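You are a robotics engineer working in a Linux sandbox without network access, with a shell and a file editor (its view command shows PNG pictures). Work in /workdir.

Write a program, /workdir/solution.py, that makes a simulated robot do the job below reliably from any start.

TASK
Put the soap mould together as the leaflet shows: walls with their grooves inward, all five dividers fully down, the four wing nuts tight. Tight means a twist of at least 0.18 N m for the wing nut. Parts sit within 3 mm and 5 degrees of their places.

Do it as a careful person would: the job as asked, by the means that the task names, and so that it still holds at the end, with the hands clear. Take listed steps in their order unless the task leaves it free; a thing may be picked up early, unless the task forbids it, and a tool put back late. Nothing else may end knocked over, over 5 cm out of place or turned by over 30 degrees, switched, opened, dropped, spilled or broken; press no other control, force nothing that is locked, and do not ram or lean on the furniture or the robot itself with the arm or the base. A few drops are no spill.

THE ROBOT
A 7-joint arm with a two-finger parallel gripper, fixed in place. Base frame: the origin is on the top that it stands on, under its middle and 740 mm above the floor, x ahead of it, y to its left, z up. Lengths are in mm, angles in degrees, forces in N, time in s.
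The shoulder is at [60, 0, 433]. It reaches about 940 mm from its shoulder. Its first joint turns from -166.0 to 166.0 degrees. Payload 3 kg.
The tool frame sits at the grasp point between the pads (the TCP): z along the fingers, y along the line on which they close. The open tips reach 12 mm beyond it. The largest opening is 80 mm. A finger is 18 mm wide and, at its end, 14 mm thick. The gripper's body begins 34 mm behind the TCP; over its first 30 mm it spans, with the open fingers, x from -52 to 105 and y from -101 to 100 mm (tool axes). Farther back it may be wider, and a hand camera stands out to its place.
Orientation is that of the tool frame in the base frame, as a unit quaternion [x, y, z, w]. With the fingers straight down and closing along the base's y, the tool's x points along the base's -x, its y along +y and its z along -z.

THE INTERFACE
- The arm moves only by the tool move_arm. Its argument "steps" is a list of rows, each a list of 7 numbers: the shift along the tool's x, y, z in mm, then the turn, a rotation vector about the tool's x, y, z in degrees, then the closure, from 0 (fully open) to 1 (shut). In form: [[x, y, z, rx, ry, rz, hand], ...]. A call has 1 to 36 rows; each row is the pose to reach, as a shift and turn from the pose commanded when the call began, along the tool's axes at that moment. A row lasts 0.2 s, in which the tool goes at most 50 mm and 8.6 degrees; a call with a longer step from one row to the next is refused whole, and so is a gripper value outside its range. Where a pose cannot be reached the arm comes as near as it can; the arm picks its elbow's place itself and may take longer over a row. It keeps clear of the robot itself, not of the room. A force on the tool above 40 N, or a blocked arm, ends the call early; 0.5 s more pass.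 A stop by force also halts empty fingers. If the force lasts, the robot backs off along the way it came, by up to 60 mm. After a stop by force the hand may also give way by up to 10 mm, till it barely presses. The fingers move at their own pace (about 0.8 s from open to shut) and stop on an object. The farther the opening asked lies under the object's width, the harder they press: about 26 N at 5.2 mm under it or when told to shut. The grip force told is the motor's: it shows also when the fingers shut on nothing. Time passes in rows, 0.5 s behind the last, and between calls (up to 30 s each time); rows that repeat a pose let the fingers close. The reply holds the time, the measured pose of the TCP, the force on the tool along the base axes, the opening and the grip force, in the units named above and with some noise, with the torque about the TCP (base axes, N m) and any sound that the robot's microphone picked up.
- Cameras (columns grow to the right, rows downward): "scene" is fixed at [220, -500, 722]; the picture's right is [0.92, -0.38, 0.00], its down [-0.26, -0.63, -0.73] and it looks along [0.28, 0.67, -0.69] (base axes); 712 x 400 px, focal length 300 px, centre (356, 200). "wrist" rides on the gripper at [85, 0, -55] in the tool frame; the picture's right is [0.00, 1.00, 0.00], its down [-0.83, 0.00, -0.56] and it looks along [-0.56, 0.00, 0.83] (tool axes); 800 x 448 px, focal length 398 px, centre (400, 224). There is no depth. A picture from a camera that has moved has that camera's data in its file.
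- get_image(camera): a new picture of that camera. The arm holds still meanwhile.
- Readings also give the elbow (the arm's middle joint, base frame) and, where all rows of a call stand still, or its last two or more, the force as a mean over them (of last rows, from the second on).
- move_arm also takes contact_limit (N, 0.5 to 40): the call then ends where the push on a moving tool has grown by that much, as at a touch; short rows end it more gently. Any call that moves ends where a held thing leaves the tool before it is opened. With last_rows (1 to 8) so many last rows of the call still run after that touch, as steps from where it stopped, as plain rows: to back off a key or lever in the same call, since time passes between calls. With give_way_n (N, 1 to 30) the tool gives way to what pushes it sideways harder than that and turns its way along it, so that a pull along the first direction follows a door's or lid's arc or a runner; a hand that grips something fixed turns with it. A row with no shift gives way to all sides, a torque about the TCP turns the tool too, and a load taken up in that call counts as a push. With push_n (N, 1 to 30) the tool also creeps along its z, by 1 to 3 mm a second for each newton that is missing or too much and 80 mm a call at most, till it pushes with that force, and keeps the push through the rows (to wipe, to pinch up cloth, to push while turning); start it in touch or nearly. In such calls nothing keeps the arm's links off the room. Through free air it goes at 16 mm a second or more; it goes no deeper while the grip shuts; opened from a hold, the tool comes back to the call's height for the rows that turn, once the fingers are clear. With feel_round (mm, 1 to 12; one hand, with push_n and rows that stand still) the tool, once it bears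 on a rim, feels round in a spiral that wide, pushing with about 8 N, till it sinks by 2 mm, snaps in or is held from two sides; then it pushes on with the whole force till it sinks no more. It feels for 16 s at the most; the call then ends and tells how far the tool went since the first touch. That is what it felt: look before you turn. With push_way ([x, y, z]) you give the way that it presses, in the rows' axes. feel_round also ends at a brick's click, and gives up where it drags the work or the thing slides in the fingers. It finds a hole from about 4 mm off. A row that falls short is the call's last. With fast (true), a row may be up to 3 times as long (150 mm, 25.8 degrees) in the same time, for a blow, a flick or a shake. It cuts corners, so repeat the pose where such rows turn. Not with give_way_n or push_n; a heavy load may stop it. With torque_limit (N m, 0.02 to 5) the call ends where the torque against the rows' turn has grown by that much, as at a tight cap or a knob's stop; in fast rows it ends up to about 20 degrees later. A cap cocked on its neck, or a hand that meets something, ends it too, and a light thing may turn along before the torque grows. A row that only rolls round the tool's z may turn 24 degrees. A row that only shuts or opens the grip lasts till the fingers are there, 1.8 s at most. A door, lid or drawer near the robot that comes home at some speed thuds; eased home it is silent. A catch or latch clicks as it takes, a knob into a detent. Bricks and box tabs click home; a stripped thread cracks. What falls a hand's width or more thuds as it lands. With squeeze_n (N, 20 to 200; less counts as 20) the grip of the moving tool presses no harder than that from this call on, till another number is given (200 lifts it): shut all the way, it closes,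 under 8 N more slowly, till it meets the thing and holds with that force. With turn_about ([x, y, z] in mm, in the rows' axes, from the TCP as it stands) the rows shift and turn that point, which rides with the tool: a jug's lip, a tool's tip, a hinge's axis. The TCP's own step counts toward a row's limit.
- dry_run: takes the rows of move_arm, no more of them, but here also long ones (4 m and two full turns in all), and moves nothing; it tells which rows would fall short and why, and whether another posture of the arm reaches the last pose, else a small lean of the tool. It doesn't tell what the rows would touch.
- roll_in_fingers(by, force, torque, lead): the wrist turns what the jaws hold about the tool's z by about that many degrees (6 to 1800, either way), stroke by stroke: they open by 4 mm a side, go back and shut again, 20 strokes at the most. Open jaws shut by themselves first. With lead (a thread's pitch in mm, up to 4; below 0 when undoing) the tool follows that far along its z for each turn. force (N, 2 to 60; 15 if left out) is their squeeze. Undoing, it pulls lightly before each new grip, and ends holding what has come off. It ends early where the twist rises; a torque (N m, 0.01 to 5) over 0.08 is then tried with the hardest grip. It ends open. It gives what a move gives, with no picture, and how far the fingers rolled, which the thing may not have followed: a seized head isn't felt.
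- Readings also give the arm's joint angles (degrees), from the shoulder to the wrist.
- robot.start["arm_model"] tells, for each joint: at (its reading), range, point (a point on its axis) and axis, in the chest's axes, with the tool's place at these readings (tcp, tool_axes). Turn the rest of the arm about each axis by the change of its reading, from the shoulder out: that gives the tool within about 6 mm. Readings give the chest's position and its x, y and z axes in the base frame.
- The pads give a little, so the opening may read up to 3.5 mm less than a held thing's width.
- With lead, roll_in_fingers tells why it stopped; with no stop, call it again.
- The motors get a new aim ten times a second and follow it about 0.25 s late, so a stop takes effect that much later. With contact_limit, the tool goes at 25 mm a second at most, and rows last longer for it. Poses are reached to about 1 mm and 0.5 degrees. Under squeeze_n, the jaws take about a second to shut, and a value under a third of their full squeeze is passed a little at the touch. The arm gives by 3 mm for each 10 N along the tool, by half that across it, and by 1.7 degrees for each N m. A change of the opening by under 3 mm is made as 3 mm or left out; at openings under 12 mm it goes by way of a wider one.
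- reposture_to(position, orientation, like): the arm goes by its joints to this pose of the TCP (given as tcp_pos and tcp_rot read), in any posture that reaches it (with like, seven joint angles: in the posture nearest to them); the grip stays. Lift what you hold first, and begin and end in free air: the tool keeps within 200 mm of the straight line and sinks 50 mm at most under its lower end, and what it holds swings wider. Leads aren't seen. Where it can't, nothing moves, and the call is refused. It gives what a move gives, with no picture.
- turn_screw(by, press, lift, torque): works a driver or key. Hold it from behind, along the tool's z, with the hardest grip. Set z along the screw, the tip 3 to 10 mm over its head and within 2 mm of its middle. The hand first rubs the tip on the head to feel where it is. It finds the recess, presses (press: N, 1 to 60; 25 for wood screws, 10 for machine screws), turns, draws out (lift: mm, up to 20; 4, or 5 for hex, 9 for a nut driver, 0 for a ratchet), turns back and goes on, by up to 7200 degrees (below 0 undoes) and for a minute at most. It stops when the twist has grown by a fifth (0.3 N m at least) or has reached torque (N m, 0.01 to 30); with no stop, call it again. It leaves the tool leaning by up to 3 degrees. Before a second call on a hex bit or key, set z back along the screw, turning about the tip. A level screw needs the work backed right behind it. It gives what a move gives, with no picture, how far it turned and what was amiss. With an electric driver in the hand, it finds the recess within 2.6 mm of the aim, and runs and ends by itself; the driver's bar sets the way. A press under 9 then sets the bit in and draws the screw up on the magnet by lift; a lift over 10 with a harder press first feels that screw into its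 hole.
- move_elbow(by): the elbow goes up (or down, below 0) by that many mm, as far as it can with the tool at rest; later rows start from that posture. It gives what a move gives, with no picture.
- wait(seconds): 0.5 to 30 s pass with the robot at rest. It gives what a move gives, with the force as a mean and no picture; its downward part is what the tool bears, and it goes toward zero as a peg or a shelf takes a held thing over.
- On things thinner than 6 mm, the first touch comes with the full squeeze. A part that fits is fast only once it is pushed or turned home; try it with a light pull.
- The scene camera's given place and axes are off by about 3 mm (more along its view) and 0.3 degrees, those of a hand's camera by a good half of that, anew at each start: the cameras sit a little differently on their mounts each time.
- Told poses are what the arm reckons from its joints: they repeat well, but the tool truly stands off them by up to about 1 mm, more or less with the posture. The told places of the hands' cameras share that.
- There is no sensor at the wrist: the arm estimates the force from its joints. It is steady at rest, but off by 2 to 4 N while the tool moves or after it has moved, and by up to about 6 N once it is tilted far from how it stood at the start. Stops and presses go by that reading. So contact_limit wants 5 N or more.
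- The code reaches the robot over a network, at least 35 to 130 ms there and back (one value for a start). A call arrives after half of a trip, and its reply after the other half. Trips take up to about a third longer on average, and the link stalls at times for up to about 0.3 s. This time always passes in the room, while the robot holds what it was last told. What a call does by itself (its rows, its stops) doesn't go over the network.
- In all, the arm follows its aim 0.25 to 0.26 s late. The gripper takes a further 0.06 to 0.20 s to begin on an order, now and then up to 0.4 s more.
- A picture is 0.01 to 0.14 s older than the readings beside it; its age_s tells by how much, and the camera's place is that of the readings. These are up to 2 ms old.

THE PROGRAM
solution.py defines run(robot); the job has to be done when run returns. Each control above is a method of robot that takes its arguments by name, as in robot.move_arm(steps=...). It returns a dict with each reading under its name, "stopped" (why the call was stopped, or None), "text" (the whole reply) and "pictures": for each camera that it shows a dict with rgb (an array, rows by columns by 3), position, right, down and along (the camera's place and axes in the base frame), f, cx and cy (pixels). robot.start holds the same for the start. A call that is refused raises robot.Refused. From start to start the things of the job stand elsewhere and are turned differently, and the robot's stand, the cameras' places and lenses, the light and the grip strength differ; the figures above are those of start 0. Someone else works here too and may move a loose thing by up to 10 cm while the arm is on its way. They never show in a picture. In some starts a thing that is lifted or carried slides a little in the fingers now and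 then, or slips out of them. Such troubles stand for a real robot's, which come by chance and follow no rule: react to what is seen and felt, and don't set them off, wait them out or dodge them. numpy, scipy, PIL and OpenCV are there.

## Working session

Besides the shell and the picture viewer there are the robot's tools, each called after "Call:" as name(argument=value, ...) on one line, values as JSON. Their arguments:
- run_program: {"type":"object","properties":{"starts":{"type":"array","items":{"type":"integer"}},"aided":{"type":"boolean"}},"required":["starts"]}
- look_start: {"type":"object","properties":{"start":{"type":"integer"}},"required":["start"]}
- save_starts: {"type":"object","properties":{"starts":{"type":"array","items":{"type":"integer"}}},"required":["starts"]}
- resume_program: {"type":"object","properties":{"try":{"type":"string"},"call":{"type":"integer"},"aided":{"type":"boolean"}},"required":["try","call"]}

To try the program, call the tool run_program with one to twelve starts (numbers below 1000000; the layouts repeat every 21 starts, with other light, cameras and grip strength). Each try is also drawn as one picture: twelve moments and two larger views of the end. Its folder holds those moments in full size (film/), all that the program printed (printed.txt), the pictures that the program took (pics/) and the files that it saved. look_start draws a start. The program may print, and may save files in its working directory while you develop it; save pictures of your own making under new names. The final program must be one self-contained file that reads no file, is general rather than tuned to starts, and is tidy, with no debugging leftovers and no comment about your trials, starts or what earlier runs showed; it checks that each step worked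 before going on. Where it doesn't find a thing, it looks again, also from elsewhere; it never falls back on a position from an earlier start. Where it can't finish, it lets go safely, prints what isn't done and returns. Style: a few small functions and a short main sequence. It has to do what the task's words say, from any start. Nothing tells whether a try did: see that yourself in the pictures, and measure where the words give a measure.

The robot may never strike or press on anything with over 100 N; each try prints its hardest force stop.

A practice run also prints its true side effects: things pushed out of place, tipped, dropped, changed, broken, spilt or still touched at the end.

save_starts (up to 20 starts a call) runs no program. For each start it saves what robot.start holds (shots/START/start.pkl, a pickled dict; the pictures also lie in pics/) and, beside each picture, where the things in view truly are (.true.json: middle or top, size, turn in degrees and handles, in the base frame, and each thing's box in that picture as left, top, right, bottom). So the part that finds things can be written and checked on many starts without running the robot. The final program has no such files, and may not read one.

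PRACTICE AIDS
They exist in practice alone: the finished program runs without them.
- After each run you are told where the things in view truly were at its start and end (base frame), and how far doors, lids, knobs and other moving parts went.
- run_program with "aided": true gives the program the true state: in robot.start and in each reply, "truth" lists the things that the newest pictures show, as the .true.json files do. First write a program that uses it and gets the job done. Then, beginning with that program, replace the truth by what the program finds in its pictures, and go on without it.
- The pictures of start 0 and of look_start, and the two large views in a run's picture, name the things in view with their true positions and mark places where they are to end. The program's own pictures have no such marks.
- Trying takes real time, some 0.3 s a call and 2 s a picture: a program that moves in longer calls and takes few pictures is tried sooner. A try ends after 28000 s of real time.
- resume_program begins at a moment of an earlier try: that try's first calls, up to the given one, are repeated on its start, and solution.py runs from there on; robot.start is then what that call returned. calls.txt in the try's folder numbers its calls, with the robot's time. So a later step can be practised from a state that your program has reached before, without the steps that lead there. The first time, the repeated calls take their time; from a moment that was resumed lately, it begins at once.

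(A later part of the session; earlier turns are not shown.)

```bash
cd /workdir && cat mp.py && ls runs/058_start115 && ls runs/058_start115/pics | grep png | wc -l && ls runs/058_start115/pics | grep png | tr '\n' ' ' | head -c 4000
```

```text
import sys,glob,cv2,numpy as np
run=sys.argv[1]; cols=int(sys.argv[2]); sc=float(sys.argv[3]); ims=[]
for n in sys.argv[4:]:
    f=sorted(glob.glob(f'runs/{run}/pics/{int(n):03d}_*.png'))[-1]; im=cv2.resize(cv2.imread(f),(int(800*sc),int(448*sc)),interpolation=cv2.INTER_AREA)
    cv2.putText(im,n,(4,16),0,0.55,(0,255,255),1); ims.append(im)
while len(ims)%cols: ims.append(ims[0]*0)
cv2.imwrite('pics/a.png',np.vstack([np.hstack(ims[i:i+cols]) for i in range(0,len(ims),cols)]))
calls.txt
film
film.png
pics
printed.txt
solution.py
371
000_scene.png 000_wrist.png 005_scene.png 007_wrist.png 010_wrist.png 012_wrist.png 014_wrist.png 017_wrist.png 019_wrist.png 023_wrist.png 026_wrist.png 028_wrist.png 032_wrist.png 035_wrist.png 039_wrist.png 041_wrist.png 046_wrist.png 069_wrist.png 071_wrist.png 075_wrist.png 077_wrist.png 081_wrist.png 084_wrist.png 090_wrist.png 1002_wrist.png 1004_wrist.png 1006_wrist.png 1009_wrist.png 1011_wrist.png 1014_wrist.png 1016_wrist.png 1018_wrist.png 1021_wrist.png 1023_wrist.png 1026_wrist.png 1030_wrist.png 1032_wrist.png 1035_wrist.png 1037_wrist.png 1039_wrist.png 1041_wrist.png 1044_wrist.png 1048_wrist.png 1052_wrist.png 1055_wrist.png 1057_wrist.png 1059_wrist.png 105_wrist.png 1063_wrist.png 1066_wrist.png 1068_wrist.png 1070_wrist.png 1072_wrist.png 1080_wrist.png 1082_wrist.png 1084_wrist.png 1086_wrist.png 1088_wrist.png 108_wrist.png 1091_wrist.png 1093_wrist.png 1095_wrist.png 1098_wrist.png 1100_wrist.png 1104_wrist.png 1107_wrist.png 1109_wrist.png 110_wrist.png 1112_wrist.png 1114_wrist.png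 1118_wrist.png 1120_wrist.png 1122_wrist.png 1125_wrist.png 1127_wrist.png 112_wrist.png 1131_wrist.png 1133_wrist.png 1136_wrist.png 1138_wrist.png 1141_wrist.png 1145_wrist.png 1147_wrist.png 1149_wrist.png 114_wrist.png 1151_wrist.png 1153_wrist.png 1162_wrist.png 1164_wrist.png 1166_wrist.png 1168_wrist.png 1170_wrist.png 1173_wrist.png 1175_wrist.png 1177_wrist.png 1180_wrist.png 1183_wrist.png 1185_wrist.png 1187_wrist.png 118_wrist.png 1190_wrist.png 1194_wrist.png 1196_wrist.png 1198_wrist.png 1200_wrist.png 1203_wrist.png 1205_wrist.png 1208_wrist.png 120_wrist.png 1211_wrist.png 1213_wrist.png 1216_wrist.png 1220_wrist.png 1224_wrist.png 1227_wrist.png 1229_wrist.png 122_wrist.png 1231_wrist.png 1235_wrist.png 1237_wrist.png 1241_wrist.png 1244_wrist.png 1246_wrist.png 1254_wrist.png 1256_wrist.png 1259_wrist.png 1261_wrist.png 1263_wrist.png 1267_wrist.png 1269_wrist.png 126_wrist.png 1271_wrist.png 1274_wrist.png 1277_wrist.png 1280_wrist.png 1283_wrist.png 1285_wrist.png 1287_wrist.png 1290_wrist.png 1292_wrist.png 1296_wrist.png 129_wrist.png 1300_wrist.png 1302_wrist.png 1305_wrist.png 1309_wrist.png 1311_wrist.png 1314_wrist.png 1316_wrist.png 1318_wrist.png 131_wrist.png 1321_wrist.png 1323_wrist.png 1326_wrist.png 1330_wrist.png 1332_wrist.png 1334_wrist.png 1337_wrist.png 1339_wrist.png 133_wrist.png 1349_wrist.png 1351_wrist.png 1353_wrist.png 1355_wrist.png 1357_wrist.png 1360_wrist.png 1362_wrist.png 1364_wrist.png 1367_wrist.png 1369_wrist.png 1371_wrist.png 1373_wrist.png 1375_wrist.png 1379_wrist.png 137_wrist.png 1381_wrist.png 1383_wrist.png 1387_wrist.png 1391_wrist.png 1395_wrist.png 1398_wrist.png 1400_wrist.png 1403_wrist.png 1406_wrist.png 1410_wrist.png 1412_wrist.png 1415_wrist.png 1417_wrist.png 141_wrist.png 1424_wrist.png 1426_wrist.png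 1428_wrist.png 1430_wrist.png 1432_wrist.png 1436_wrist.png 1438_wrist.png 1440_wrist.png 1443_wrist.png 1446_wrist.png 1449_wrist.png 144_wrist.png 1451_wrist.png 1453_wrist.png 1455_wrist.png 1457_wrist.png 1459_wrist.png 1462_wrist.png 1467_wrist.png 1469_wrist.png 146_wrist.png 1471_wrist.png 1473_wrist.png 151_wrist.png 153_wrist.png 160_wrist.png 162_wrist.png 164_wrist.png 166_wrist.png 168_wrist.png 172_wrist.png 174_wrist.png 176_wrist.png 179_wrist.png 182_wrist.png 185_wrist.png 187_wrist.png 190_wrist.png 193_wrist.png 195_wrist.png 198_wrist.png 201_wrist.png 205_wrist.png 210_wrist.png 212_wrist.png 214_wrist.png 217_wrist.png 221_wrist.png 223_wrist.png 227_wrist.png 231_wrist.png 233_wrist.png 240_wrist.png 255_wrist.png 260_wrist.png 264_wrist.png 269_wrist.png 288_wrist.png 291_wrist.png 294_wrist.png 297_wrist.png 300_wrist.png 302_wrist.png 307_wrist.png 322_wrist.png 326_wrist.png 329_wrist.png 333_wrist.png 345_wrist.png 347_wrist.png 350_wrist.png 352_wrist.png 354_wrist.png 357_wrist.png 359_wrist.png 361_wrist.png 364_wrist.png 367_wrist.png 370_wrist.png 372_wrist.png 374_wrist.png 376_wrist.png 378_wrist.png 380_wrist.png 384_wr
```

```bash
cd /workdir && sed -n 1,135p runs/058_start115/calls.txt | cut -c1-200; python mp.py 058_start115 4 0.5 0 7 14 23 32 41 46 69 75 81 84 90 105 108 112 120
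```

```text
1 0.8 s move_arm
2 1.5 s move_arm
3 2.3 s move_arm
4 3.4 s move_arm
5 3.5 s get_image
6 6.0 s move_arm
7 6.1 s get_image
8 9.7 s move_arm
9 9.8 s get_image
10 11.8 s move_arm
11 11.8 s get_image
12 13.5 s move_arm
13 13.6 s get_image
14 15.0 s move_arm
15 15.0 s get_image
16 16.8 s move_arm
17 16.8 s get_image
18 21.4 s move_arm
19 23.6 s move_arm
20 23.6 s get_image
21 27.2 s move_arm
22 27.3 s get_image
23 29.1 s move_arm
24 29.1 s get_image
25 33.7 s move_arm
26 34.9 s move_arm
27 34.9 s get_image
28 66.6 s move_arm
29 66.7 s get_image
30 71.3 s move_arm
31 72.4 s move_arm
32 72.5 s get_image
33 75.9 s move_arm
34 75.9 s get_image
35 80.1 s move_arm
36 82.9 s move_arm
37 83.8 s move_arm
38 83.9 s get_image
39 85.8 s move_arm
40 87.8 s move_arm
41 88.8 s move_arm
42 89.7 s move_arm
43 91.2 s move_arm
44 92.8 s move_arm
45 97.3 s move_arm
46 100.9 s move_arm
47 102.5 s move_arm
48 103.4 s move_arm
49 105.3 s move_arm
50 106.3 s move_arm
51 107.6 s move_arm
52 112.2 s move_arm
53 116.8 s move_arm
54 118.8 s move_arm
55 118.8 s get_image
56 123.4 s move_arm
57 123.4 s get_image
58 126.6 s move_arm
59 127.5 s move_elbow
60 127.5 s get_image
61 132.5 s move_arm
62 132.6 s get_image
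63 137.1 s move_arm
64 137.9 s move_arm
65 137.9 s get_image
66 141.3 s move_arm
67 142.4 s move_elbow
68 142.5 s get_image
69 147.0 s move_arm
70 149.5 s move_arm
71 150.9 s move_elbow
72 151.8 s move_arm
73 151.9 s get_image
74 153.9 s move_arm
75 155.8 s move_arm
76 156.8 s move_arm
77 157.7 s move_arm
78 159.1 s move_arm
79 160.9 s move_arm
80 165.4 s move_arm
81 166.7 s move_arm
82 167.7 s move_arm
83 169.0 s move_arm
84 170.6 s move_arm
85 172.5 s move_arm
86 172.6 s get_image
87 174.6 s move_arm
88 174.6 s get_image
89 176.2 s move_arm
90 176.2 s get_image
91 177.7 s move_arm
92 177.8 s get_image
93 179.6 s move_arm
94 179.6 s get_image
95 184.2 s move_arm
96 186.4 s move_arm
97 186.4 s get_image
98 190.0 s move_arm
99 190.1 s get_image
100 191.8 s move_arm
101 191.9 s get_image
102 196.5 s move_arm
103 197.6 s move_arm
104 197.7 s get_image
105 230.0 s move_arm
106 230.1 s get_image
107 234.6 s move_arm
108 234.7 s get_image
109 237.2 s move_arm
110 237.3 s get_image
111 247.0 s move_arm
112 248.1 s move_elbow
113 248.2 s get_image
114 252.8 s move_arm
115 256.1 s move_arm
116 257.4 s move_elbow
117 257.4 s get_image
118 260.8 s move_arm
119 260.8 s get_image
120 271.6 s move_arm
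121 271.6 s get_image
122 276.2 s move_arm
123 279.8 s move_arm
124 281.0 s move_elbow
125 281.0 s get_image
126 284.4 s move_arm
127 284.4 s get_image
128 294.9 s move_arm
129 295.8 s move_arm
130 296.6 s move_arm
131 298.1 s move_arm
132 300.9 s move_arm
133 300.9 s get_image
134 302.9 s move_arm
135 303.0 s get_image
```

View /workdir/pics/a.png

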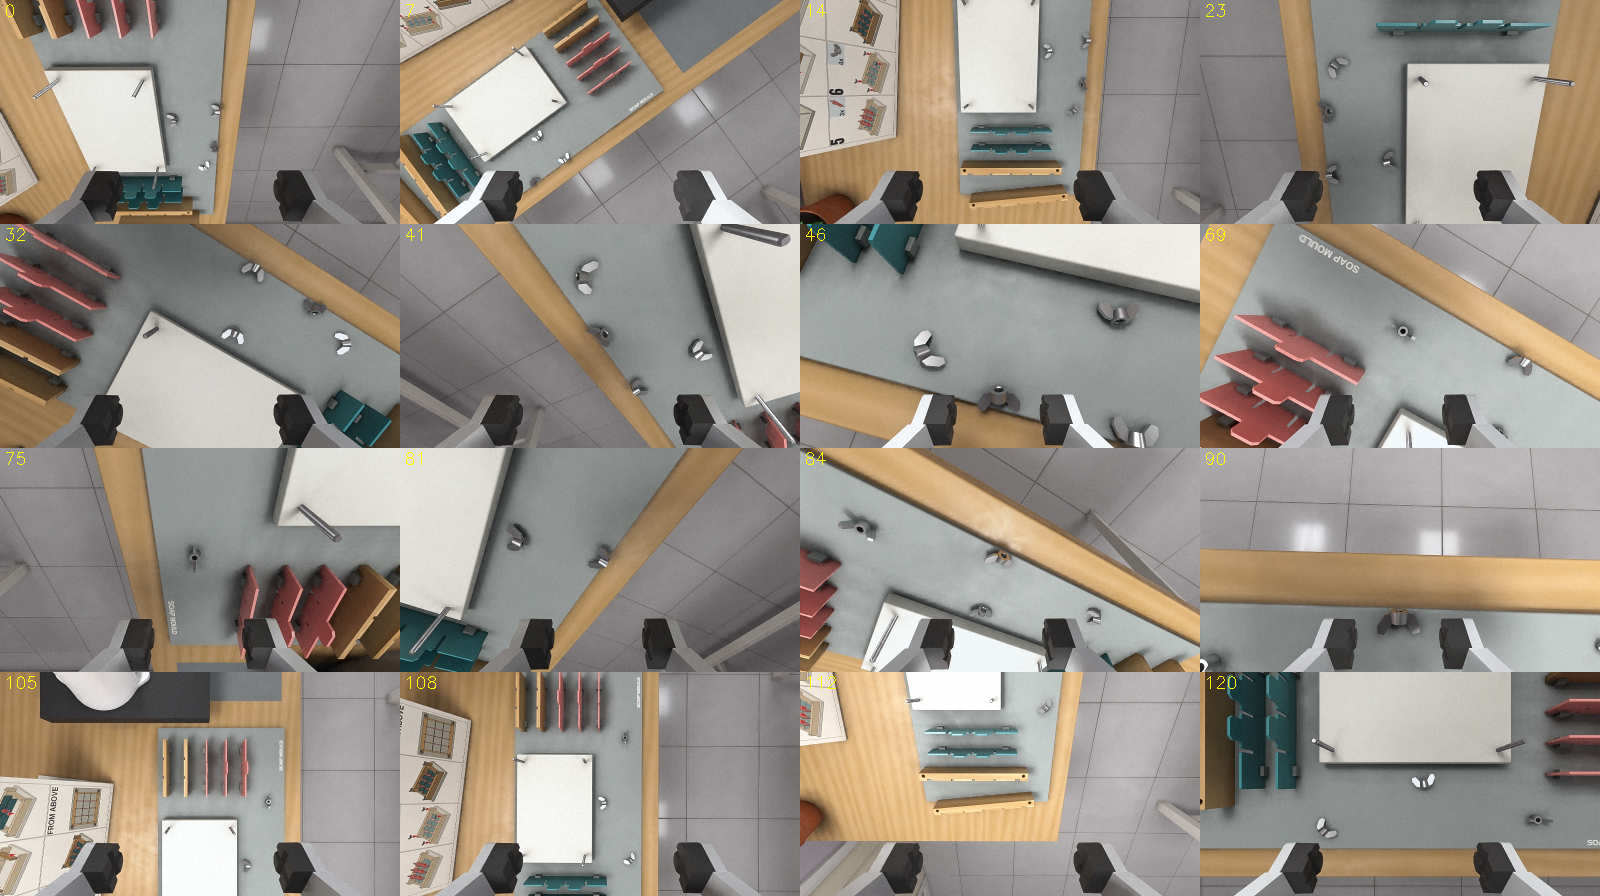

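View /workdir/runs/058_start115/film.png

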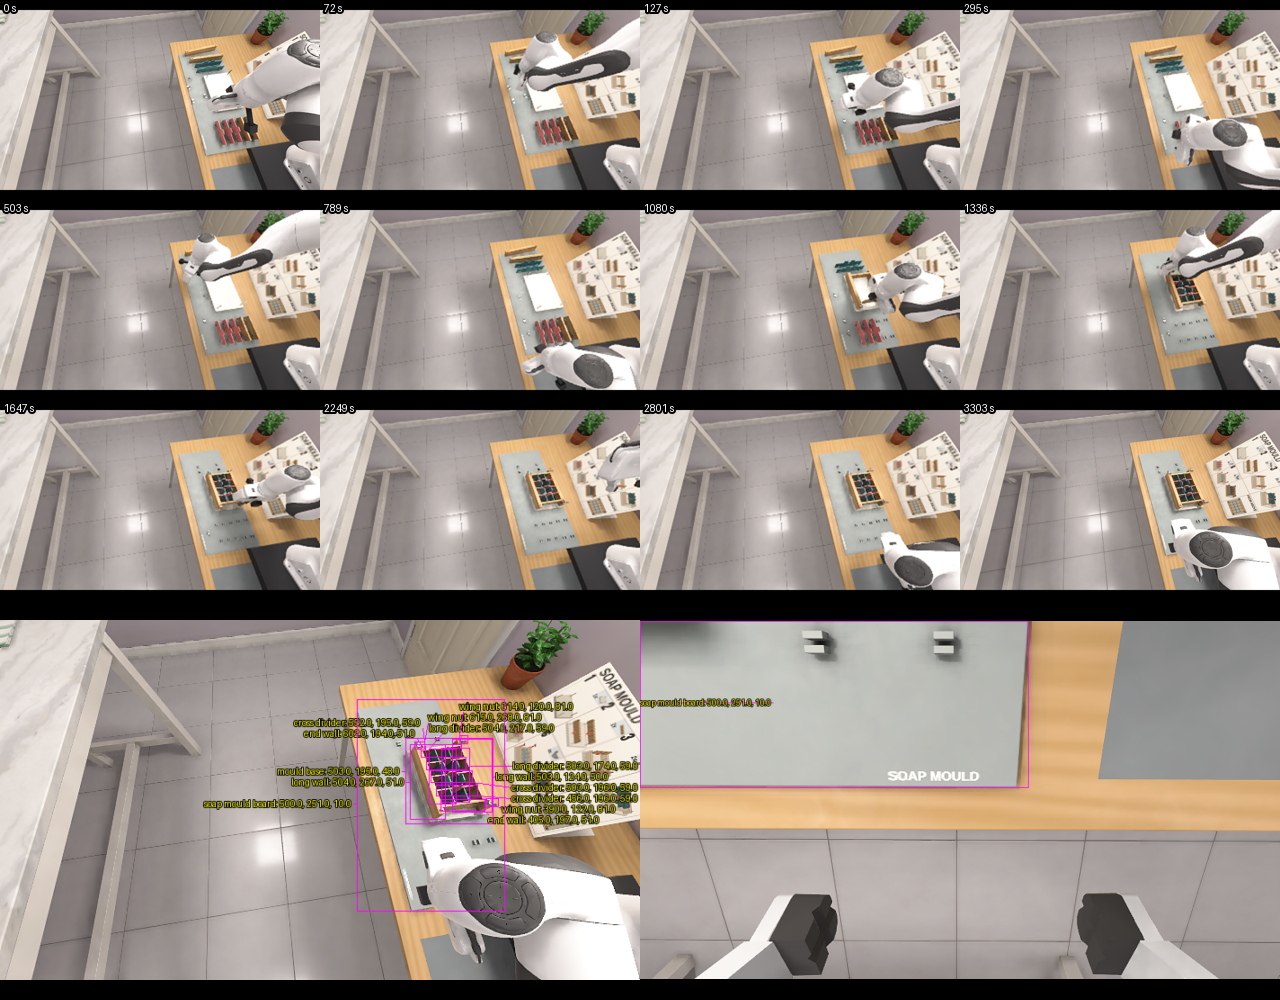

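```bash
cd /workdir && ls src; wc -l src/*; grep -n "^def \|^class \|    def " solution.py | awk -F: '{printf "%s:%s\n",$1,$2}' | cut -c1-110
```

```text
a_geometry.py
b_vision.py
c_arm.py
d_find.py
e_bench.py
ee_survey.py
ef_handle.py
f_parts.py
ff_fallen.py
g_nuts.py
h_main.py
   262 src/a_geometry.py
   164 src/b_vision.py
   207 src/c_arm.py
   148 src/d_find.py
   191 src/e_bench.py
   235 src/ee_survey.py
    99 src/ef_handle.py
   216 src/f_parts.py
   215 src/ff_fallen.py
   307 src/g_nuts.py
    78 src/h_main.py
  2122 total
16:class Trouble(Exception)
22:def shift(x=0.0, y=0.0, z=0.0)
28:def turn(x=0.0, y=0.0, z=0.0)
34:def twist(row)
39:def as_row(pose)
43:def carry(pose, points)
47:def heading(pose)
51:def tilt(pose)
55:def wrap(angle)
59:def unit(vectors)
65:def box(xs, ys, zs)
69:def ring(x, y, z, radius, count=12)
74:def layer(outline, axis, level)
78:def prism(near, far)
83:def dotted(lines, spacing)
96:class Shape
102:    def __init__(self, lines, solids, rounds=(), spacing=3.0, marks=None)
114:    def outline(self, eye)
131:    def hides(self, points, eye, skin=0.15)
143:    def depth(self, points)
153:def base_shape()
162:def wall_shape(length, thickness, depth, grooves, holes=(), lead=0)
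166:    def plan(flare)
187:def divider_shape(length, tabs, top_slots=(), bottom_slots=())
205:def nut_shape()
217:def finger_shape(side)
219:    def slab(x, ys, zs)
237:class Thing
240:    def __init__(self, shape, pose)
244:    def middle(self)
248:    def bounds(self)
255:    def may_hide(self, points, eye)
268:def camera_pose(picture)
275:class View
278:    def __init__(self, picture, tool, mount, opening)
286:    def fingers(self)
291:    def camera(self)
294:    def project(self, points)
299:    def inside(self, pixels, margin=4)
303:    def sample(pixels, image)
308:    def unhidden(self, others=(), rim=11)
317:    def clear(self, points, others, skin=-1.0)
326:    def edges(self, thing, others=(), bare=False)
340:    def contrast(self, pixels, normals, reach)
354:    def match(self, pixels, normals, reach)
365:def slopes(view, pose, points, normals)
374:def observe(view, thing, others, reach)
383:def fit(thing, views, slack, others=(), reaches=(6, 4, 3, 2, 1.5, 1.5))
396:def support(thing, views, others=(), reach=1.5)
402:def calibrate(views, things, slacks, by_fingers, reaches)
434:def bearing(point)
439:def between(first, last, share)
444:def gap(first, last)
449:def lifted(pose, height)
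453:def straight(first, last, step=45.0)
460:def spiral(attempt)
465:class Chain
468:    def __init__(self, start)
479:    def forward(self, joints)
490:    def may_reach(self, goal)
495:    def solve(self, goal, near=None, margin=3.0)
515:class Arm
518:    def __init__(self, robot)
523:    def note(self, reply, aim=None)
532:    def follow(self, poses, **options)
542:    def line(self, goal, step=45.0, **options)
545:    def go(self, *goals, step=45.0, **options)
555:    def jaws(self, opening, **options)
559:    def arc(self, goal)
578:    def raise_elbow(self, joints)
582:    def travel(self, goal, cruise=CRUISE)
596:    def settle(self, goal, reach=0.0, tolerance=0.35)
606:    def checked(stopped)
610:    def look(self)
616:    def facing(self, target, distance, yaw, lean=0.0)
621:    def overlook(self)
625:    def reaches(self, *poses)
637:def plan_views(views, centre, radius, height, cell, others=())
649:def edge_field(colours, faint=0.02)
656:def likeness(colours, hue)
664:def peaks(image, apart, count)
670:def outline_matches(shape, rest, hue, views, centre, radius, count, cell=2.0)
693:def candidates(shape, rests, hue, views, centre, radius, count, others=(), slack=(5, 5, 4, 4, 4, 4), flips
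700:def ranked(guesses, views, slack, others=(), reaches=(6, 4, 3, 2, 1.5, 1.5))
705:def mean_clue(points, views, maps)
715:def covering_poses(shape, spots, views, maps)
736:def specks(views, centre, radius, height, others, count)
747:def resting(shape, rotation, ground=BOARD_TOP)
757:def fit_nut(spot, views, others, grounds=(BOARD_TOP, 0))
784:def block(xs, ys, zs)
790:def blocks(*boxes, spacing=8.0)
808:class Kind
816:    def __init__(self, name, shape, hue, thickness, entry, seats, spots, holds, rack=None, ledge=None)
839:def distance(first, second)
846:def near(first, second, margin)
852:def overlap(first, second, depth=1.0)
856:def is_clear(thing, others, margin)
860:class Held
863:    def __init__(self, shape, grip)
867:class Bench
870:    def __init__(self, arm)
876:    def mould(self)
880:    def things(self)
884:    def nuts(self)
888:    def cruise(self)
893:    def admits(self, *poses)
903:    def room(self, tool, opening, but=None, also=(), margin=15)
914:    def look_round(self, target, distance, count, but=None)
919:            def merit(pose)
931:    def free_seats(self, kind)
935:    def has_nut(self, stud)
939:    def missing_nuts(self)
942:    def missing(self, kind)
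945:    def refit_mould(self, views, held=(), poses=None, slack=(2, 2, 0.5, 0.05, 0.05, 1))
954:class Assembly
957:    def __init__(self, members)
961:    def outline(self, eye)
966:    def hides(self, points, eye, skin=0.15)
975:def base_poses(views, centre, radius, ahead, others=())
982:def find_base(bench)
1000:def follow_base(bench, views, held=())
1009:def overview(bench)
1023:def colour_clues(bench, kind, views)
1036:def near_board(bench, point)
1040:def fits_in(bench, part, depth)
1047:def best_first(rated)
1051:def weighed(found, views, maps)
1058:def resting_parts(bench, kind, views, rests, earlier=())
1067:def find_standing(bench, kind, views, earlier)
1079:def coloured_spots(bench, kind, views)
1086:def searched(bench, kind, poses, close, views, maps)
1101:def find_fallen(bench, kind, views, doubtful, earlier)
1125:def nut_spots(bench, views, centre, radius, others, count)
1136:def nut_on_stud(bench, stud, views, mould)
1143:def find_nuts(bench, views, earlier)
1161:def adjust(bench, views, by_fingers)
1176:def survey(bench)
1200:def tip_depth(tool)
1205:def ground_under(thing)
1211:def pinching(point, ground, rotation)
1219:def can_go(bench, tool, opening, but=None, also=())
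1227:def touch_down(arm, goal, gap=0.7)
1241:def look_again(bench, thing, slack, least)
1253:def pinch(bench, thing, tool, opening, on_ground)
1277:def set_down(bench, pose)
1295:class Grasp
1298:    def __init__(self, kind, spot, flip, pitch, tip, roll)
1306:    def way(self, part)
1311:def stage(pose)
1316:def plan_grasp(bench, kind, part, quick=False)
1350:def faces_away(part, view, others)
1357:def approach(bench, kind, part)
1372:def take(bench, kind, part, grasp)
1386:def in_fingers(view, held, pitches)
1403:def see_held(bench, pitches=(0, -4, 4, -8, 8))
1417:def hover(bench, seat, height, see)
1442:def level(bench, kind, seat)
1454:def blocked_end(bench, seat)
1463:def insert(bench, kind, seat)
1488:def check_seated(bench, kind, seat)
1505:def rests_for(kind, grip)
1516:def part_pinches(bench, kind, part, quick=False)
1545:def square_up(held, axis, point)
1552:def see_pinched(bench)
1568:def may_be_taken(bench, kind, part)
1575:def can_release(bench, pose)
1581:def resting_place(bench, kind)
1598:def put_aside(bench, kind)
1613:def turn_over(bench, kind, part)
1623:def slid(bench, part, yaw, far)
1636:def awkwardness(bench, part, moved)
1645:def sweeps(bench, kind, part, flat)
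1661:def nudge(bench, kind, part)
1679:def seat_under(bench, kind, part)
1688:def place(bench, kind)
1716:def look_at_nut(bench, nut)
1729:def can_pinch(bench, tool, nut, also=())
1734:def upright_pinch(bench, nut)
1742:def least_tilt(grip)
1747:def tip_pinches(nut, ground, worst=180)
1757:def other_pinches(nut, ground)
1765:def nut_places(bench, nut, yaws)
1776:def standing_place(bench, nut)
1792:def lying_place(bench, nut, by_tips)
1809:def carry_low(bench, goal, via=())
1829:def see_nut(bench)
1842:def some_pinch(bench, nut)
1850:def turn_up(bench, nut, tool)
1859:def stand_nut(bench, nut)
1873:def stand_nuts(bench)
1887:class Spindle
1890:    def __init__(self, bench, stud)
1894:    def pose(self, angle)
1897:    def spin(self, angle, step, **options)
1907:def start_nut(bench, stud)
1934:def nut_on(bench, stud)
1955:def feels_tight(spindle)
1968:def tighten(bench, stud)
1990:def fasten(bench, stud)
2007:def put_away(bench)
2019:def let_go(bench)
2032:def persist(bench, step, *arguments)
2047:def look_over(bench)
2057:def assemble(bench)
2070:def run(robot)
```

```bash
cd /workdir && cat runs/058_start115/pics/090_wrist.json; ls runs/058_start115/film; cat stub.py; cat build.py
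```

```text
{"position": [465.3, 418.7, 167.5], "right": [0.9995, 0.0318, -0.0027], "down": [0.0309, -0.9848, -0.1708], "along": [-0.008, 0.1706, -0.9853], "f": 397.8, "cx": 400.0, "cy": 224.0, "age_s": 0.027}00_0s.png
01_72s.png
02_127s.png
03_295s.png
04_503s.png
05_789s.png
06_1080s.png
07_1336s.png
08_1647s.png
09_2249s.png
10_2801s.png
11_3303s.png
import sys; sys.path.insert(0,'/workdir')
from dev import *
def run(robot):
    cap_surveys(16)
    try: M.run(robot)
    except Enough: print('ENOUGH')
import ast,glob,re,sys
src=''.join(open(f).read() for f in sorted(glob.glob('/workdir/src/*.py')))
def is_log(n): return isinstance(n,ast.Expr) and isinstance(n.value,ast.Call) and getattr(n.value.func,'id','')=='log'
drop=set()
for n in ast.walk(ast.parse(src)):
    if is_log(n) or isinstance(n,(ast.For,ast.If)) and all(map(is_log,n.body)) and not n.orelse: drop|=set(range(n.lineno,n.end_lineno+1))
out='\n'.join(l for i,l in enumerate(src.split('\n'),1) if i not in drop)
# assignments whose value only the logs read
tree=ast.parse(out); L=out.split('\n')
for f in ast.walk(tree):
    if isinstance(f,ast.FunctionDef):
        loads={n.id for n in ast.walk(f) if isinstance(n,ast.Name) and isinstance(n.ctx,ast.Load)}
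        for n in ast.walk(f):
            if isinstance(n,ast.Name) and isinstance(n.ctx,ast.Store) and n.id not in loads and n.id!='_':
                if re.match(r'\s*%s = '%n.id,L[n.lineno-1]): L[n.lineno-1]=L[n.lineno-1].replace(n.id+' = ','',1)
                else: print('unused',f.name,n.id,n.lineno)
        for a in f.args.args:
            if a.arg not in loads and a.arg!='self': print('unused arg',f.name,a.arg)
out=re.sub(r'\n{4,}','\n\n\n','\n'.join(L))
tree=ast.parse(out); names={n.id for n in ast.walk(tree) if isinstance(n,ast.Name) and isinstance(n.ctx,ast.Load)}|{n.attr for n in ast.walk(tree) if isinstance(n,ast.Attribute) and isinstance(n.ctx,ast.Load)}
for n in ast.walk(tree):
    if isinstance(n,(ast.FunctionDef,ast.ClassDef)) and n.name not in names and not n.name.startswith('__') and n.name!='run': print('unused def',n.name)
    if isinstance(n,ast.Attribute) and isinstance(n.ctx,ast.Store) and n.attr not in names: print('unused attr',n.attr)
for n in tree.body:
    if isinstance(n,ast.Assign):
        for t in ast.walk(n.targets[0]):
            if isinstance(t,ast.Name) and t.id not in names: print('unused const',t.id)
assert 'log(' not in out.replace('np.log(','')
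open('/workdir/tidy.py','w').write(out); print(len(out.split('\n')),'lines; over 125:',[i for i,l in enumerate(out.split('\n'),1) if len(l)>125])
```

```bash
cd /workdir && cat src/g_nuts.py src/h_main.py
```

```text
# ---------------------------------------------------------------- wing nuts

WING_TIPS = np.array([0.0, 0.0, 11.5])
WING_SPAN = 32.0


def look_at_nut(bench, nut):
    """Measures the nut from close by; returns whether it is there."""
    others = [thing for thing in bench.things if thing is not nut]
    views, middle, least = bench.look_round(nut.middle, 220, 3, nut), nut.middle, 0.36
    for spot in itertools.chain(nut_spots(bench, views, middle, 40, others, 2), [middle]) if views else ():
        found, score = fit_nut(spot, views, others + bench.racks)
        log("nut", score, found and (found.middle - middle, tilt(found.pose), found.pose[2, 0]), view=views[-1], things=[found or nut])
        if score > least:
            nut.pose, least = found.pose, score
        if least > 0.5:
            break
    return least > 0.36


def can_pinch(bench, tool, nut, also=()):
    """Can the fingers come down round the nut, even if it lies on the table beside the board?"""
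    return can_go(bench, tool, 44, nut, [*also, Thing(BOARD, bench.board @ shift(z=-1.5))])


def upright_pinch(bench, nut):
    """The tool's pose that takes a standing nut by its wing tips beside the finished mould, or None."""
    also = [Thing(kind.shape, bench.base.pose @ seat) for kind in KINDS for seat in bench.free_seats(kind)]
    tools = [shift(*carry(nut.pose, (0, 0, 15.5))) @ turn(z=heading(nut.pose) + yaw) @ DOWN for yaw in (90, -90)]
    tools.sort(key=lambda tool: -bench.room(tool, 44, nut, also))
    return next((tool for tool in tools if tilt(nut.pose) < 12 and can_pinch(bench, tool, nut, also)), None)


def least_tilt(grip):
    """How near to upright a nut so held can come on the board, before the hand touches it."""
    return tilt(grip @ DOWN) - (35 if grip[2, 0] < 0 else 46)


def tip_pinches(nut, ground, worst=180):
    """Tool poses that take a lying nut by its wing tips, those first that let it be stood up."""
    ways = [turn(z=heading(nut.pose) + yaw) @ DOWN @ turn(y=lean) for yaw in (90, -90) for lean in range(-34, 48, 3)]
    ways = [(least_tilt(inv(nut.pose) @ way), way) for way in ways]
    for least, way in sorted(ways, key=lambda pair: np.interp(pair[0], (22, 41, 85, 185), (0, 20, 20, 120))
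                             + tilt(pair[1] @ DOWN) / 20):
        if least < worst and abs(nut.pose[2, 0]) < 0.26 and tilt(nut.pose) > 12:
            yield pinching(carry(nut.pose, WING_TIPS), ground, way)


def other_pinches(nut, ground):
    """Tool poses that take a nut across its boss or, in a tight place, in any other way."""
    yaws = sorted(range(0, 360, 15), key=lambda yaw: abs(wrap(2 * yaw)))
    for aside, lean, yaw in itertools.product((0, 5, -5, 7.5, -7.5), (0, 15, -15, 28, -28), yaws):
        rotation = turn(z=heading(nut.pose) + yaw) @ DOWN @ turn(y=lean)
        yield pinching(carry(nut.pose, (0, 0, 6)) + aside * rotation[:3, 0], ground, rotation)


def nut_places(bench, nut, yaws):
    """Free places on the board, turned from outward by the yaws; those near the nut and far from the edge first."""
    spots = [bench.board @ shift(x, y) for y in (135, 150, 165, 180) for x in range(-300, 301, 25)]
    spots = [spot for spot in spots
             if all(other.shape.depth(carry(inv(other.pose), spot[None, :3, 3]))[0] > 42
                    for other in bench.things + bench.racks)]
    costs = [norm(spot[:2, 3] - nut.middle[:2]) / 100 + abs((inv(bench.board) @ spot)[1, 3] - 145) / 25 for spot in spots]
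    places = [(cost + extra, spot @ turn(z=90 + yaw)) for cost, spot in zip(costs, spots) for yaw, extra in yaws]
    return [place for _, place in sorted(places, key=lambda pair: pair[0])]


def standing_place(bench, nut):
    """A pose for the held nut from which it drops onto its foot, on a spot where it can be taken again; or None."""
    grip, side = bench.held.grip, np.sign(nut.pose[2, 1])
    places = nut_places(bench, nut, [(yaw, abs(abs(yaw) - 90) / 30) for yaw in range(-150, 181, 30)])
    places = [place for place in places if tilt(nut.pose) > 12 or norm(place[:2, 3] - nut.middle[:2]) > 40]
    for angle in range(0, 41, 4):
        rest = resting(NUT, turn(x=side * angle), 1.5)
        tool = rest @ grip
        if min(tool[2, 3] - tip_depth(tool), carry(tool, HAND.corners)[:, 2].min() - 1) > 1:
            for place in places:
                nuts = (Thing(NUT, shift(*bench.board[:2, 1] * -3) @ place @ turn(z=yaw)) for yaw in (0, -15, 15))
                if can_go(bench, place @ tool, 46) and all(upright_pinch(bench, nut) is not None for nut in nuts):
                    return place @ rest
    return None


def lying_place(bench, nut, by_tips):
    """A pose for the held nut on another spot, where the hand can lean well over it however it comes to rest."""
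    grip, places = bench.held.grip, nut_places(bench, nut, [(yaw, abs(yaw) / 30) for yaw in range(-150, 181, 30)])
    places = [place for place in places if norm(place[:2, 3] - nut.middle[:2]) > 20]
    rotation = turn(z=-np.degrees(np.arctan2(nut.pose[1, 2], nut.pose[0, 2]))) @ shift(*-nut.pose[:3, 3]) @ nut.pose
    outcomes = [(resting(NUT, turn(z=90) @ turn(x=angle), 0), worst) for angle, worst in ((99, 25), (117, 38))]
    for count, angle in itertools.product((2, 1, 0), (tilt(nut.pose) - 99, 20, 0) if by_tips else (0,)):
        rest = resting(NUT, turn(y=-angle) @ rotation, 1.5)
        rest = shift(z=max(1.5 + tip_depth(rest @ grip) - (rest @ grip)[2, 3], 0)) @ rest
        for place in places:
            if can_go(bench, place @ rest @ grip, 46) and all(
                    any(can_go(bench, tool, 52) for tool in tip_pinches(Thing(NUT, place @ outcome), BOARD_TOP, worst))
                    for outcome, worst in outcomes[:count]):
                return place @ rest
    raise Trouble("no free spot for a wing nut")


def carry_low(bench, goal, via=()):
    """Carries the held nut to goal, by way of the points via and no higher than the things on the way need."""
    arm = bench.arm
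    turns = [arm.aim] + arm.arc(goal)[0]
    corners = np.array([arm.aim[:2, 3], *via, goal[:2, 3]])
    marks = np.cumsum([0, *norm(np.diff(corners, axis=0), axis=1) + 1])
    shares, poses = np.linspace(0, 1, len(turns) + int(marks[-1] / 30) + 1), []
    for share in shares:
        index, rest = divmod(share * (len(turns) - 1), 1)
        poses.append(between(turns[int(index)], turns[min(int(index) + 1, len(turns) - 1)], rest))
        poses[-1][:3, 3] = *(np.interp(share * marks[-1], marks, values) for values in corners.T), 0
    for height in np.arange(min(arm.aim[2, 3], goal[2, 3]), CRUISE, 15):
        way = [shift(z=height) @ pose for pose in poses]
        if all(bench.room(pose, arm.opening, margin=12) > 10 for pose in way) and arm.reaches(*way):
            log("low", height, len(way), round(marks[-1]))
            arm.go(way[0])
            arm.go(*way[1:])
            return arm.go(goal, contact_limit=10)
    log("NOT LOW")
    arm.travel(goal)


def see_nut(bench):
    """Measures how a nut sits that is held by its wing tips; returns the picture and the nut in it."""
    arm, held = bench.arm, bench.held
    view = arm.look()
    guesses = [Thing(NUT, view.tool @ inv(held.grip) @ shift(*WING_TIPS) @ turn(x=angle) @ shift(*-WING_TIPS))
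               for angle in (0, 15, -15, 35, -35)]
    nut, score = ranked(guesses, [view], (2, 3, 3, 15, 5, 5), reaches=(10, 8, 6, 4, 3, 2, 2))[0]
    log("held nut", score, as_row(held.grip @ inv(view.tool) @ nut.pose), view=view, things=[nut])
    if score < 0.4 or arm.opening < WING_SPAN - 4:
        raise Trouble("a wing nut has slipped in the fingers")
    held.grip = inv(nut.pose) @ view.tool
    return view, nut


def some_pinch(bench, nut):
    """The best way to take a nut that the hand has room for; at the board's rim, either level may be the ground."""
    grounds = sorted({ground_under(nut), max(ground_under(nut), BOARD_TOP)},
                     reverse=bool(carry(nut.pose, (0, 0, 6))[2] > BOARD_TOP + 2.5))
    tools = (tool for ground in grounds for pinches in (tip_pinches, other_pinches) for tool in pinches(nut, ground))
    return next((tool for tool in tools if can_pinch(bench, tool, nut)), None)


def turn_up(bench, nut, tool):
    """Takes a nut and sets it down on a free spot, standing if the hand can lean far enough."""
    log("pick", tilt(tool @ DOWN), least_tilt(inv(nut.pose) @ tool))
    pinch(bench, nut, tool, 44, True)
    pose = standing_place(bench, nut)
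    pose = lying_place(bench, nut, bench.arm.opening > WING_SPAN - 4) if pose is None else pose
    log("set down", tilt(pose), tilt(pose @ bench.held.grip @ DOWN), carry(inv(bench.board), pose[:3, 3]))
    carry_low(bench, shift(z=20) @ pose @ bench.held.grip)
    return set_down(bench, pose)


def stand_nut(bench, nut):
    """Turns the nut until it stands where it can be taken from above; returns it so, or None if it is out of reach."""
    for _ in range(7):
        if not look_at_nut(bench, nut):
            raise Trouble("a wing nut is not where it was")
        if upright_pinch(bench, nut) is not None:
            return nut
        tool = some_pinch(bench, nut)
        if tool is None:
            log("NO PINCH")
            return None
        nut = turn_up(bench, nut, tool)
    raise Trouble("a wing nut does not stand up")


def stand_nuts(bench):
    """Stands the nuts up while the walls are not yet in the hand's way."""
    for nut in sorted(bench.nuts, key=lambda nut: -carry(inv(bench.board), nut.middle)[1]):
        if upright_pinch(bench, nut) is None:
            stand_nut(bench, nut)


# ---------------------------------------------------------------- screwing

STROKE_END = 30.0
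GRIP_HEIGHT = 15.5
NUDGES = box((0, -2.5, 2.5), (0, -2.5, 2.5), (0, -1.5))  # how screwing may have shifted and turned the mould


class Spindle:
    """Poses of the tool on a stud's axis, by the angle that the arm's last joint has turned."""

    def __init__(self, bench, stud):
        self.arm, self.place = bench.arm, carry(bench.base.pose, (*stud, WALL_HEIGHT + GRIP_HEIGHT))
        self.side, self.angle = bearing(self.place), STROKE_END - 180

    def pose(self, angle):
        return shift(*self.place) @ turn(z=self.side - angle) @ DOWN

    def spin(self, angle, step, **options):
        """Turns the tool to that angle at the height where it is."""
        angles = np.linspace(self.angle, angle, int(abs(angle - self.angle) / step) + 2)[1:]
        rise = shift(z=self.arm.aim[2, 3] - self.place[2])
        stopped = self.arm.follow([rise @ self.pose(between) for between in angles], **options)
        middle = (self.angle + angle) / 2
        self.angle = middle + as_row(inv(self.pose(middle)) @ self.arm.pose)[5]
        return stopped


def start_nut(bench, stud):
    """Sets the held nut over the stud and starts it on the thread."""
    arm, held = bench.arm, bench.held
    spindle = Spindle(bench, stud)
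    yaw = heading(spindle.pose(spindle.angle) @ inv(held.grip)) - heading(bench.base.pose)
    seat = shift(*stud) @ turn(z=yaw)
    beside = bench.base.pose @ shift(0.45 * stud[0], 0, STUD_HEIGHT + 8) @ seat @ held.grip
    corner = carry(bench.base.pose, (1.45 * stud[0], carry(inv(bench.base.pose), arm.pose[:3, 3])[1], 0))
    if arm.reaches(beside):
        carry_low(bench, beside, [corner[:2]])
    for attempt in range(10):
        hover(bench, seat, STUD_HEIGHT + 8, see_nut)
        top = bench.base.pose @ shift(z=STUD_HEIGHT) @ spiral(attempt) @ seat @ held.grip
        arm.settle(shift(z=3) @ top, tolerance=0.3)
        stopped = arm.line(shift(z=-9) @ top, step=2, contact_limit=6)
        log("stud", attempt, stopped, as_row(inv(top) @ arm.pose), arm.reply["ft_force"])
        if arm.pose[2, 3] < top[2, 3] - 3.5:
            break
    else:
        raise Trouble("a wing nut does not go on its stud")
    nut = arm.pose @ inv(held.grip)
    arm.follow([nut @ turn(z=-angle) @ held.grip for angle in range(8, 161, 8)], push_n=4)
    log("started", (inv(top) @ arm.pose)[:3, 3], arm.reply["ft_force"], arm.opening)
    bench.held = None
    bench.seated.append((NUT, inv(bench.base.pose) @ arm.pose @ inv(held.grip)))
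    arm.jaws(44)
    arm.go(shift(z=30) @ arm.aim)


def nut_on(bench, stud):
    """Looks at the nut on a stud; returns its pose on the base."""
    arm, spindle = bench.arm, Spindle(bench, stud)
    others = [(shape, pose) for shape, pose in bench.seated if shape is not NUT or norm(pose[:2, 3] - stud) > 10]
    for side, angle in enumerate((0, -90, -150)):
        if side or norm(arm.pose[:2, 3] - spindle.place[:2]) > 10:
            arm.travel(shift(z=40) @ spindle.pose(angle))
        view, old = arm.look(), bench.base.pose
        poses = [old @ shift(*stud) @ shift(x, y) @ turn(z=yaw) @ inv(shift(*stud)) for x, y, yaw in NUDGES]
        if bench.refit_mould([view]) < 0.52 and bench.refit_mould([view], poses=poses) < 0.36:
            bench.base.pose = old
            raise Trouble("the mould is not where it was")
        mould = [bench.base] + [Thing(shape, bench.base.pose @ pose) for shape, pose in others]
        nut, score = nut_on_stud(bench, stud, [view], mould)
        log("nut on", score, as_row(inv(bench.base.pose @ shift(*stud, WALL_HEIGHT)) @ nut.pose), view=view, things=mould + [nut])
        if score > 0.36:
            bench.seated = others + [(NUT, inv(bench.base.pose) @ nut.pose)]
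            return bench.seated[-1][1]
    bench.seated = others
    raise Trouble("a wing nut is not on its stud")


def feels_tight(spindle):
    """Turns on in small steps, until the twist is clearly high or clearly low."""
    twists = []
    while spindle.angle < STROKE_END + 70:
        spindle.spin(spindle.angle + 4, 5)
        twists.append(spindle.arm.reply["torque"][2])
        if len(twists) > 1 and (np.mean(twists[-2:]) < 0.17 or np.mean(twists[-2:]) > 0.6):
            break
        if len(twists) > 3 and np.mean(twists[-4:]) > 0.42:
            break
    log("twists", np.array(twists), spindle.arm.opening)
    return len(twists) > 1 and np.mean(twists[-2:]) > 0.33


def tighten(bench, stud):
    """Screws the nut down by half turns, with the fingers across its boss and between its wings."""
    arm, nut = bench.arm, nut_on(bench, stud)
    spindle = Spindle(bench, stud)
    phase = (spindle.side - heading(bench.base.pose @ nut) - STROKE_END) % 180 + STROKE_END - 180
    arm.travel(shift(z=30) @ spindle.pose(phase), 0)
    arm.go(spindle.pose(phase), contact_limit=8)
    spindle.angle = phase
    for _ in range(24):
        arm.jaws(0)
        if not 9 < arm.opening < 16:
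            raise Trouble("the fingers missed a wing nut on its stud")
        tight = False
        while not tight and spindle.angle < STROKE_END - 2:
            tight = spindle.spin(STROKE_END, 10, torque_limit=0.35) and feels_tight(spindle)
        arm.jaws(42)
        if tight:
            log("tight", _)
            return arm.go(shift(z=30) @ arm.aim)
        arm.checked(spindle.spin(spindle.angle - 180, 22))
    raise Trouble("a wing nut does not get tight")


def fasten(bench, stud):
    """Puts a wing nut on the stud and tightens it."""
    if not bench.has_nut(stud):
        place = carry(bench.base.pose, (*stud, 0))
        nuts = sorted(bench.nuts, key=lambda nut: norm(nut.middle - place) + tilt(nut.pose) * 5)
        nut = next(filter(None, (stand_nut(bench, nut) for nut in nuts)), None)
        if nut is None:
            raise Trouble("a wing nut is missing or out of reach")
        pinch(bench, nut, upright_pinch(bench, nut), 44, False)
        start_nut(bench, stud)
    tighten(bench, stud)
    if nut_on(bench, stud)[2, 3] > WALL_HEIGHT + 2:
        raise Trouble("a wing nut is not down on the wall")


# ---------------------------------------------------------------- the job

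def put_away(bench):
    """Sets down what the hand still holds."""
    arm, held = bench.arm, bench.held
    arm.line(lifted(arm.pose, 170))
    if held.shape is NUT:
        pose = lying_place(bench, Thing(NUT, arm.pose @ inv(held.grip)), False)
        arm.travel(shift(z=115) @ pose @ held.grip)
        set_down(bench, pose)
    else:
        put_aside(bench, next(kind for kind in KINDS if kind.shape is held.shape))


def let_go(bench):
    """Frees the hand and lifts it clear; a thing for which no free spot is found is lowered till it rests."""
    arm = bench.arm
    if bench.held and arm.opening > 1:
        log("STILL HELD")
        try:
            put_away(bench)
        except Trouble:
            arm.line(shift(z=BOARD_TOP - arm.pose[2, 3]) @ arm.pose, step=5, contact_limit=8)
    bench.held = None
    arm.jaws(max(arm.opening + 12, 80 * (1 - arm.closure)))
    arm.line(lifted(arm.pose, bench.cruise + 55))


def persist(bench, step, *arguments):
    """Does a step; after a mishap it looks over the bench and begins the step anew. Returns whether it worked."""
    for _ in range(8):
        try:
            if bench.muddled:
                let_go(bench)
                survey(bench)
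                bench.muddled = False
            step(bench, *arguments)
            return True
        except (Trouble, bench.arm.robot.Refused) as trouble:
            log("TROUBLE", step.__name__, trouble, bench.arm.reply["time"], bench.arm.pose[:3, 3], bench.arm.opening)
            bench.muddled, bench.trouble = True, trouble
    return False


def look_over(bench):
    """Checks from above that all parts still sit in their places."""
    views = bench.look_round(bench.base.middle, 340, 2)
    bench.refit_mould(views)
    parts = bench.mould
    scores = [support(part, views, parts, 3) for part in parts]
    log("final", np.array(scores))
    if min(scores) < 0.15:
        raise Trouble("a part is no longer in its place")


def assemble(bench):
    """Takes the leaflet's steps in their order; returns what is left undone."""
    persist(bench, stand_nuts)
    for index, kind in enumerate(KINDS):
        while bench.free_seats(kind):
            if not persist(bench, place, kind):
                return [f"the {kind.name}s" for kind in KINDS[index:]] + ["the wing nuts"]
    loose = sum(not persist(bench, fasten, stud) for stud in (STUDS[0], STUDS[3], STUDS[1], STUDS[2]))
    if loose:
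        return [f"{loose} of the wing nuts"]
    return [] if persist(bench, look_over) else ["the last check"]


def run(robot):
    bench = Bench(Arm(robot))
    undone = assemble(bench)
    try:
        let_go(bench)
    except (Trouble, robot.Refused) as trouble:
        print(f"The hand is not clear: {trouble}.")
    print(f"Not done: {', '.join(undone)} ({bench.trouble})." if undone else "The mould is together.")
```

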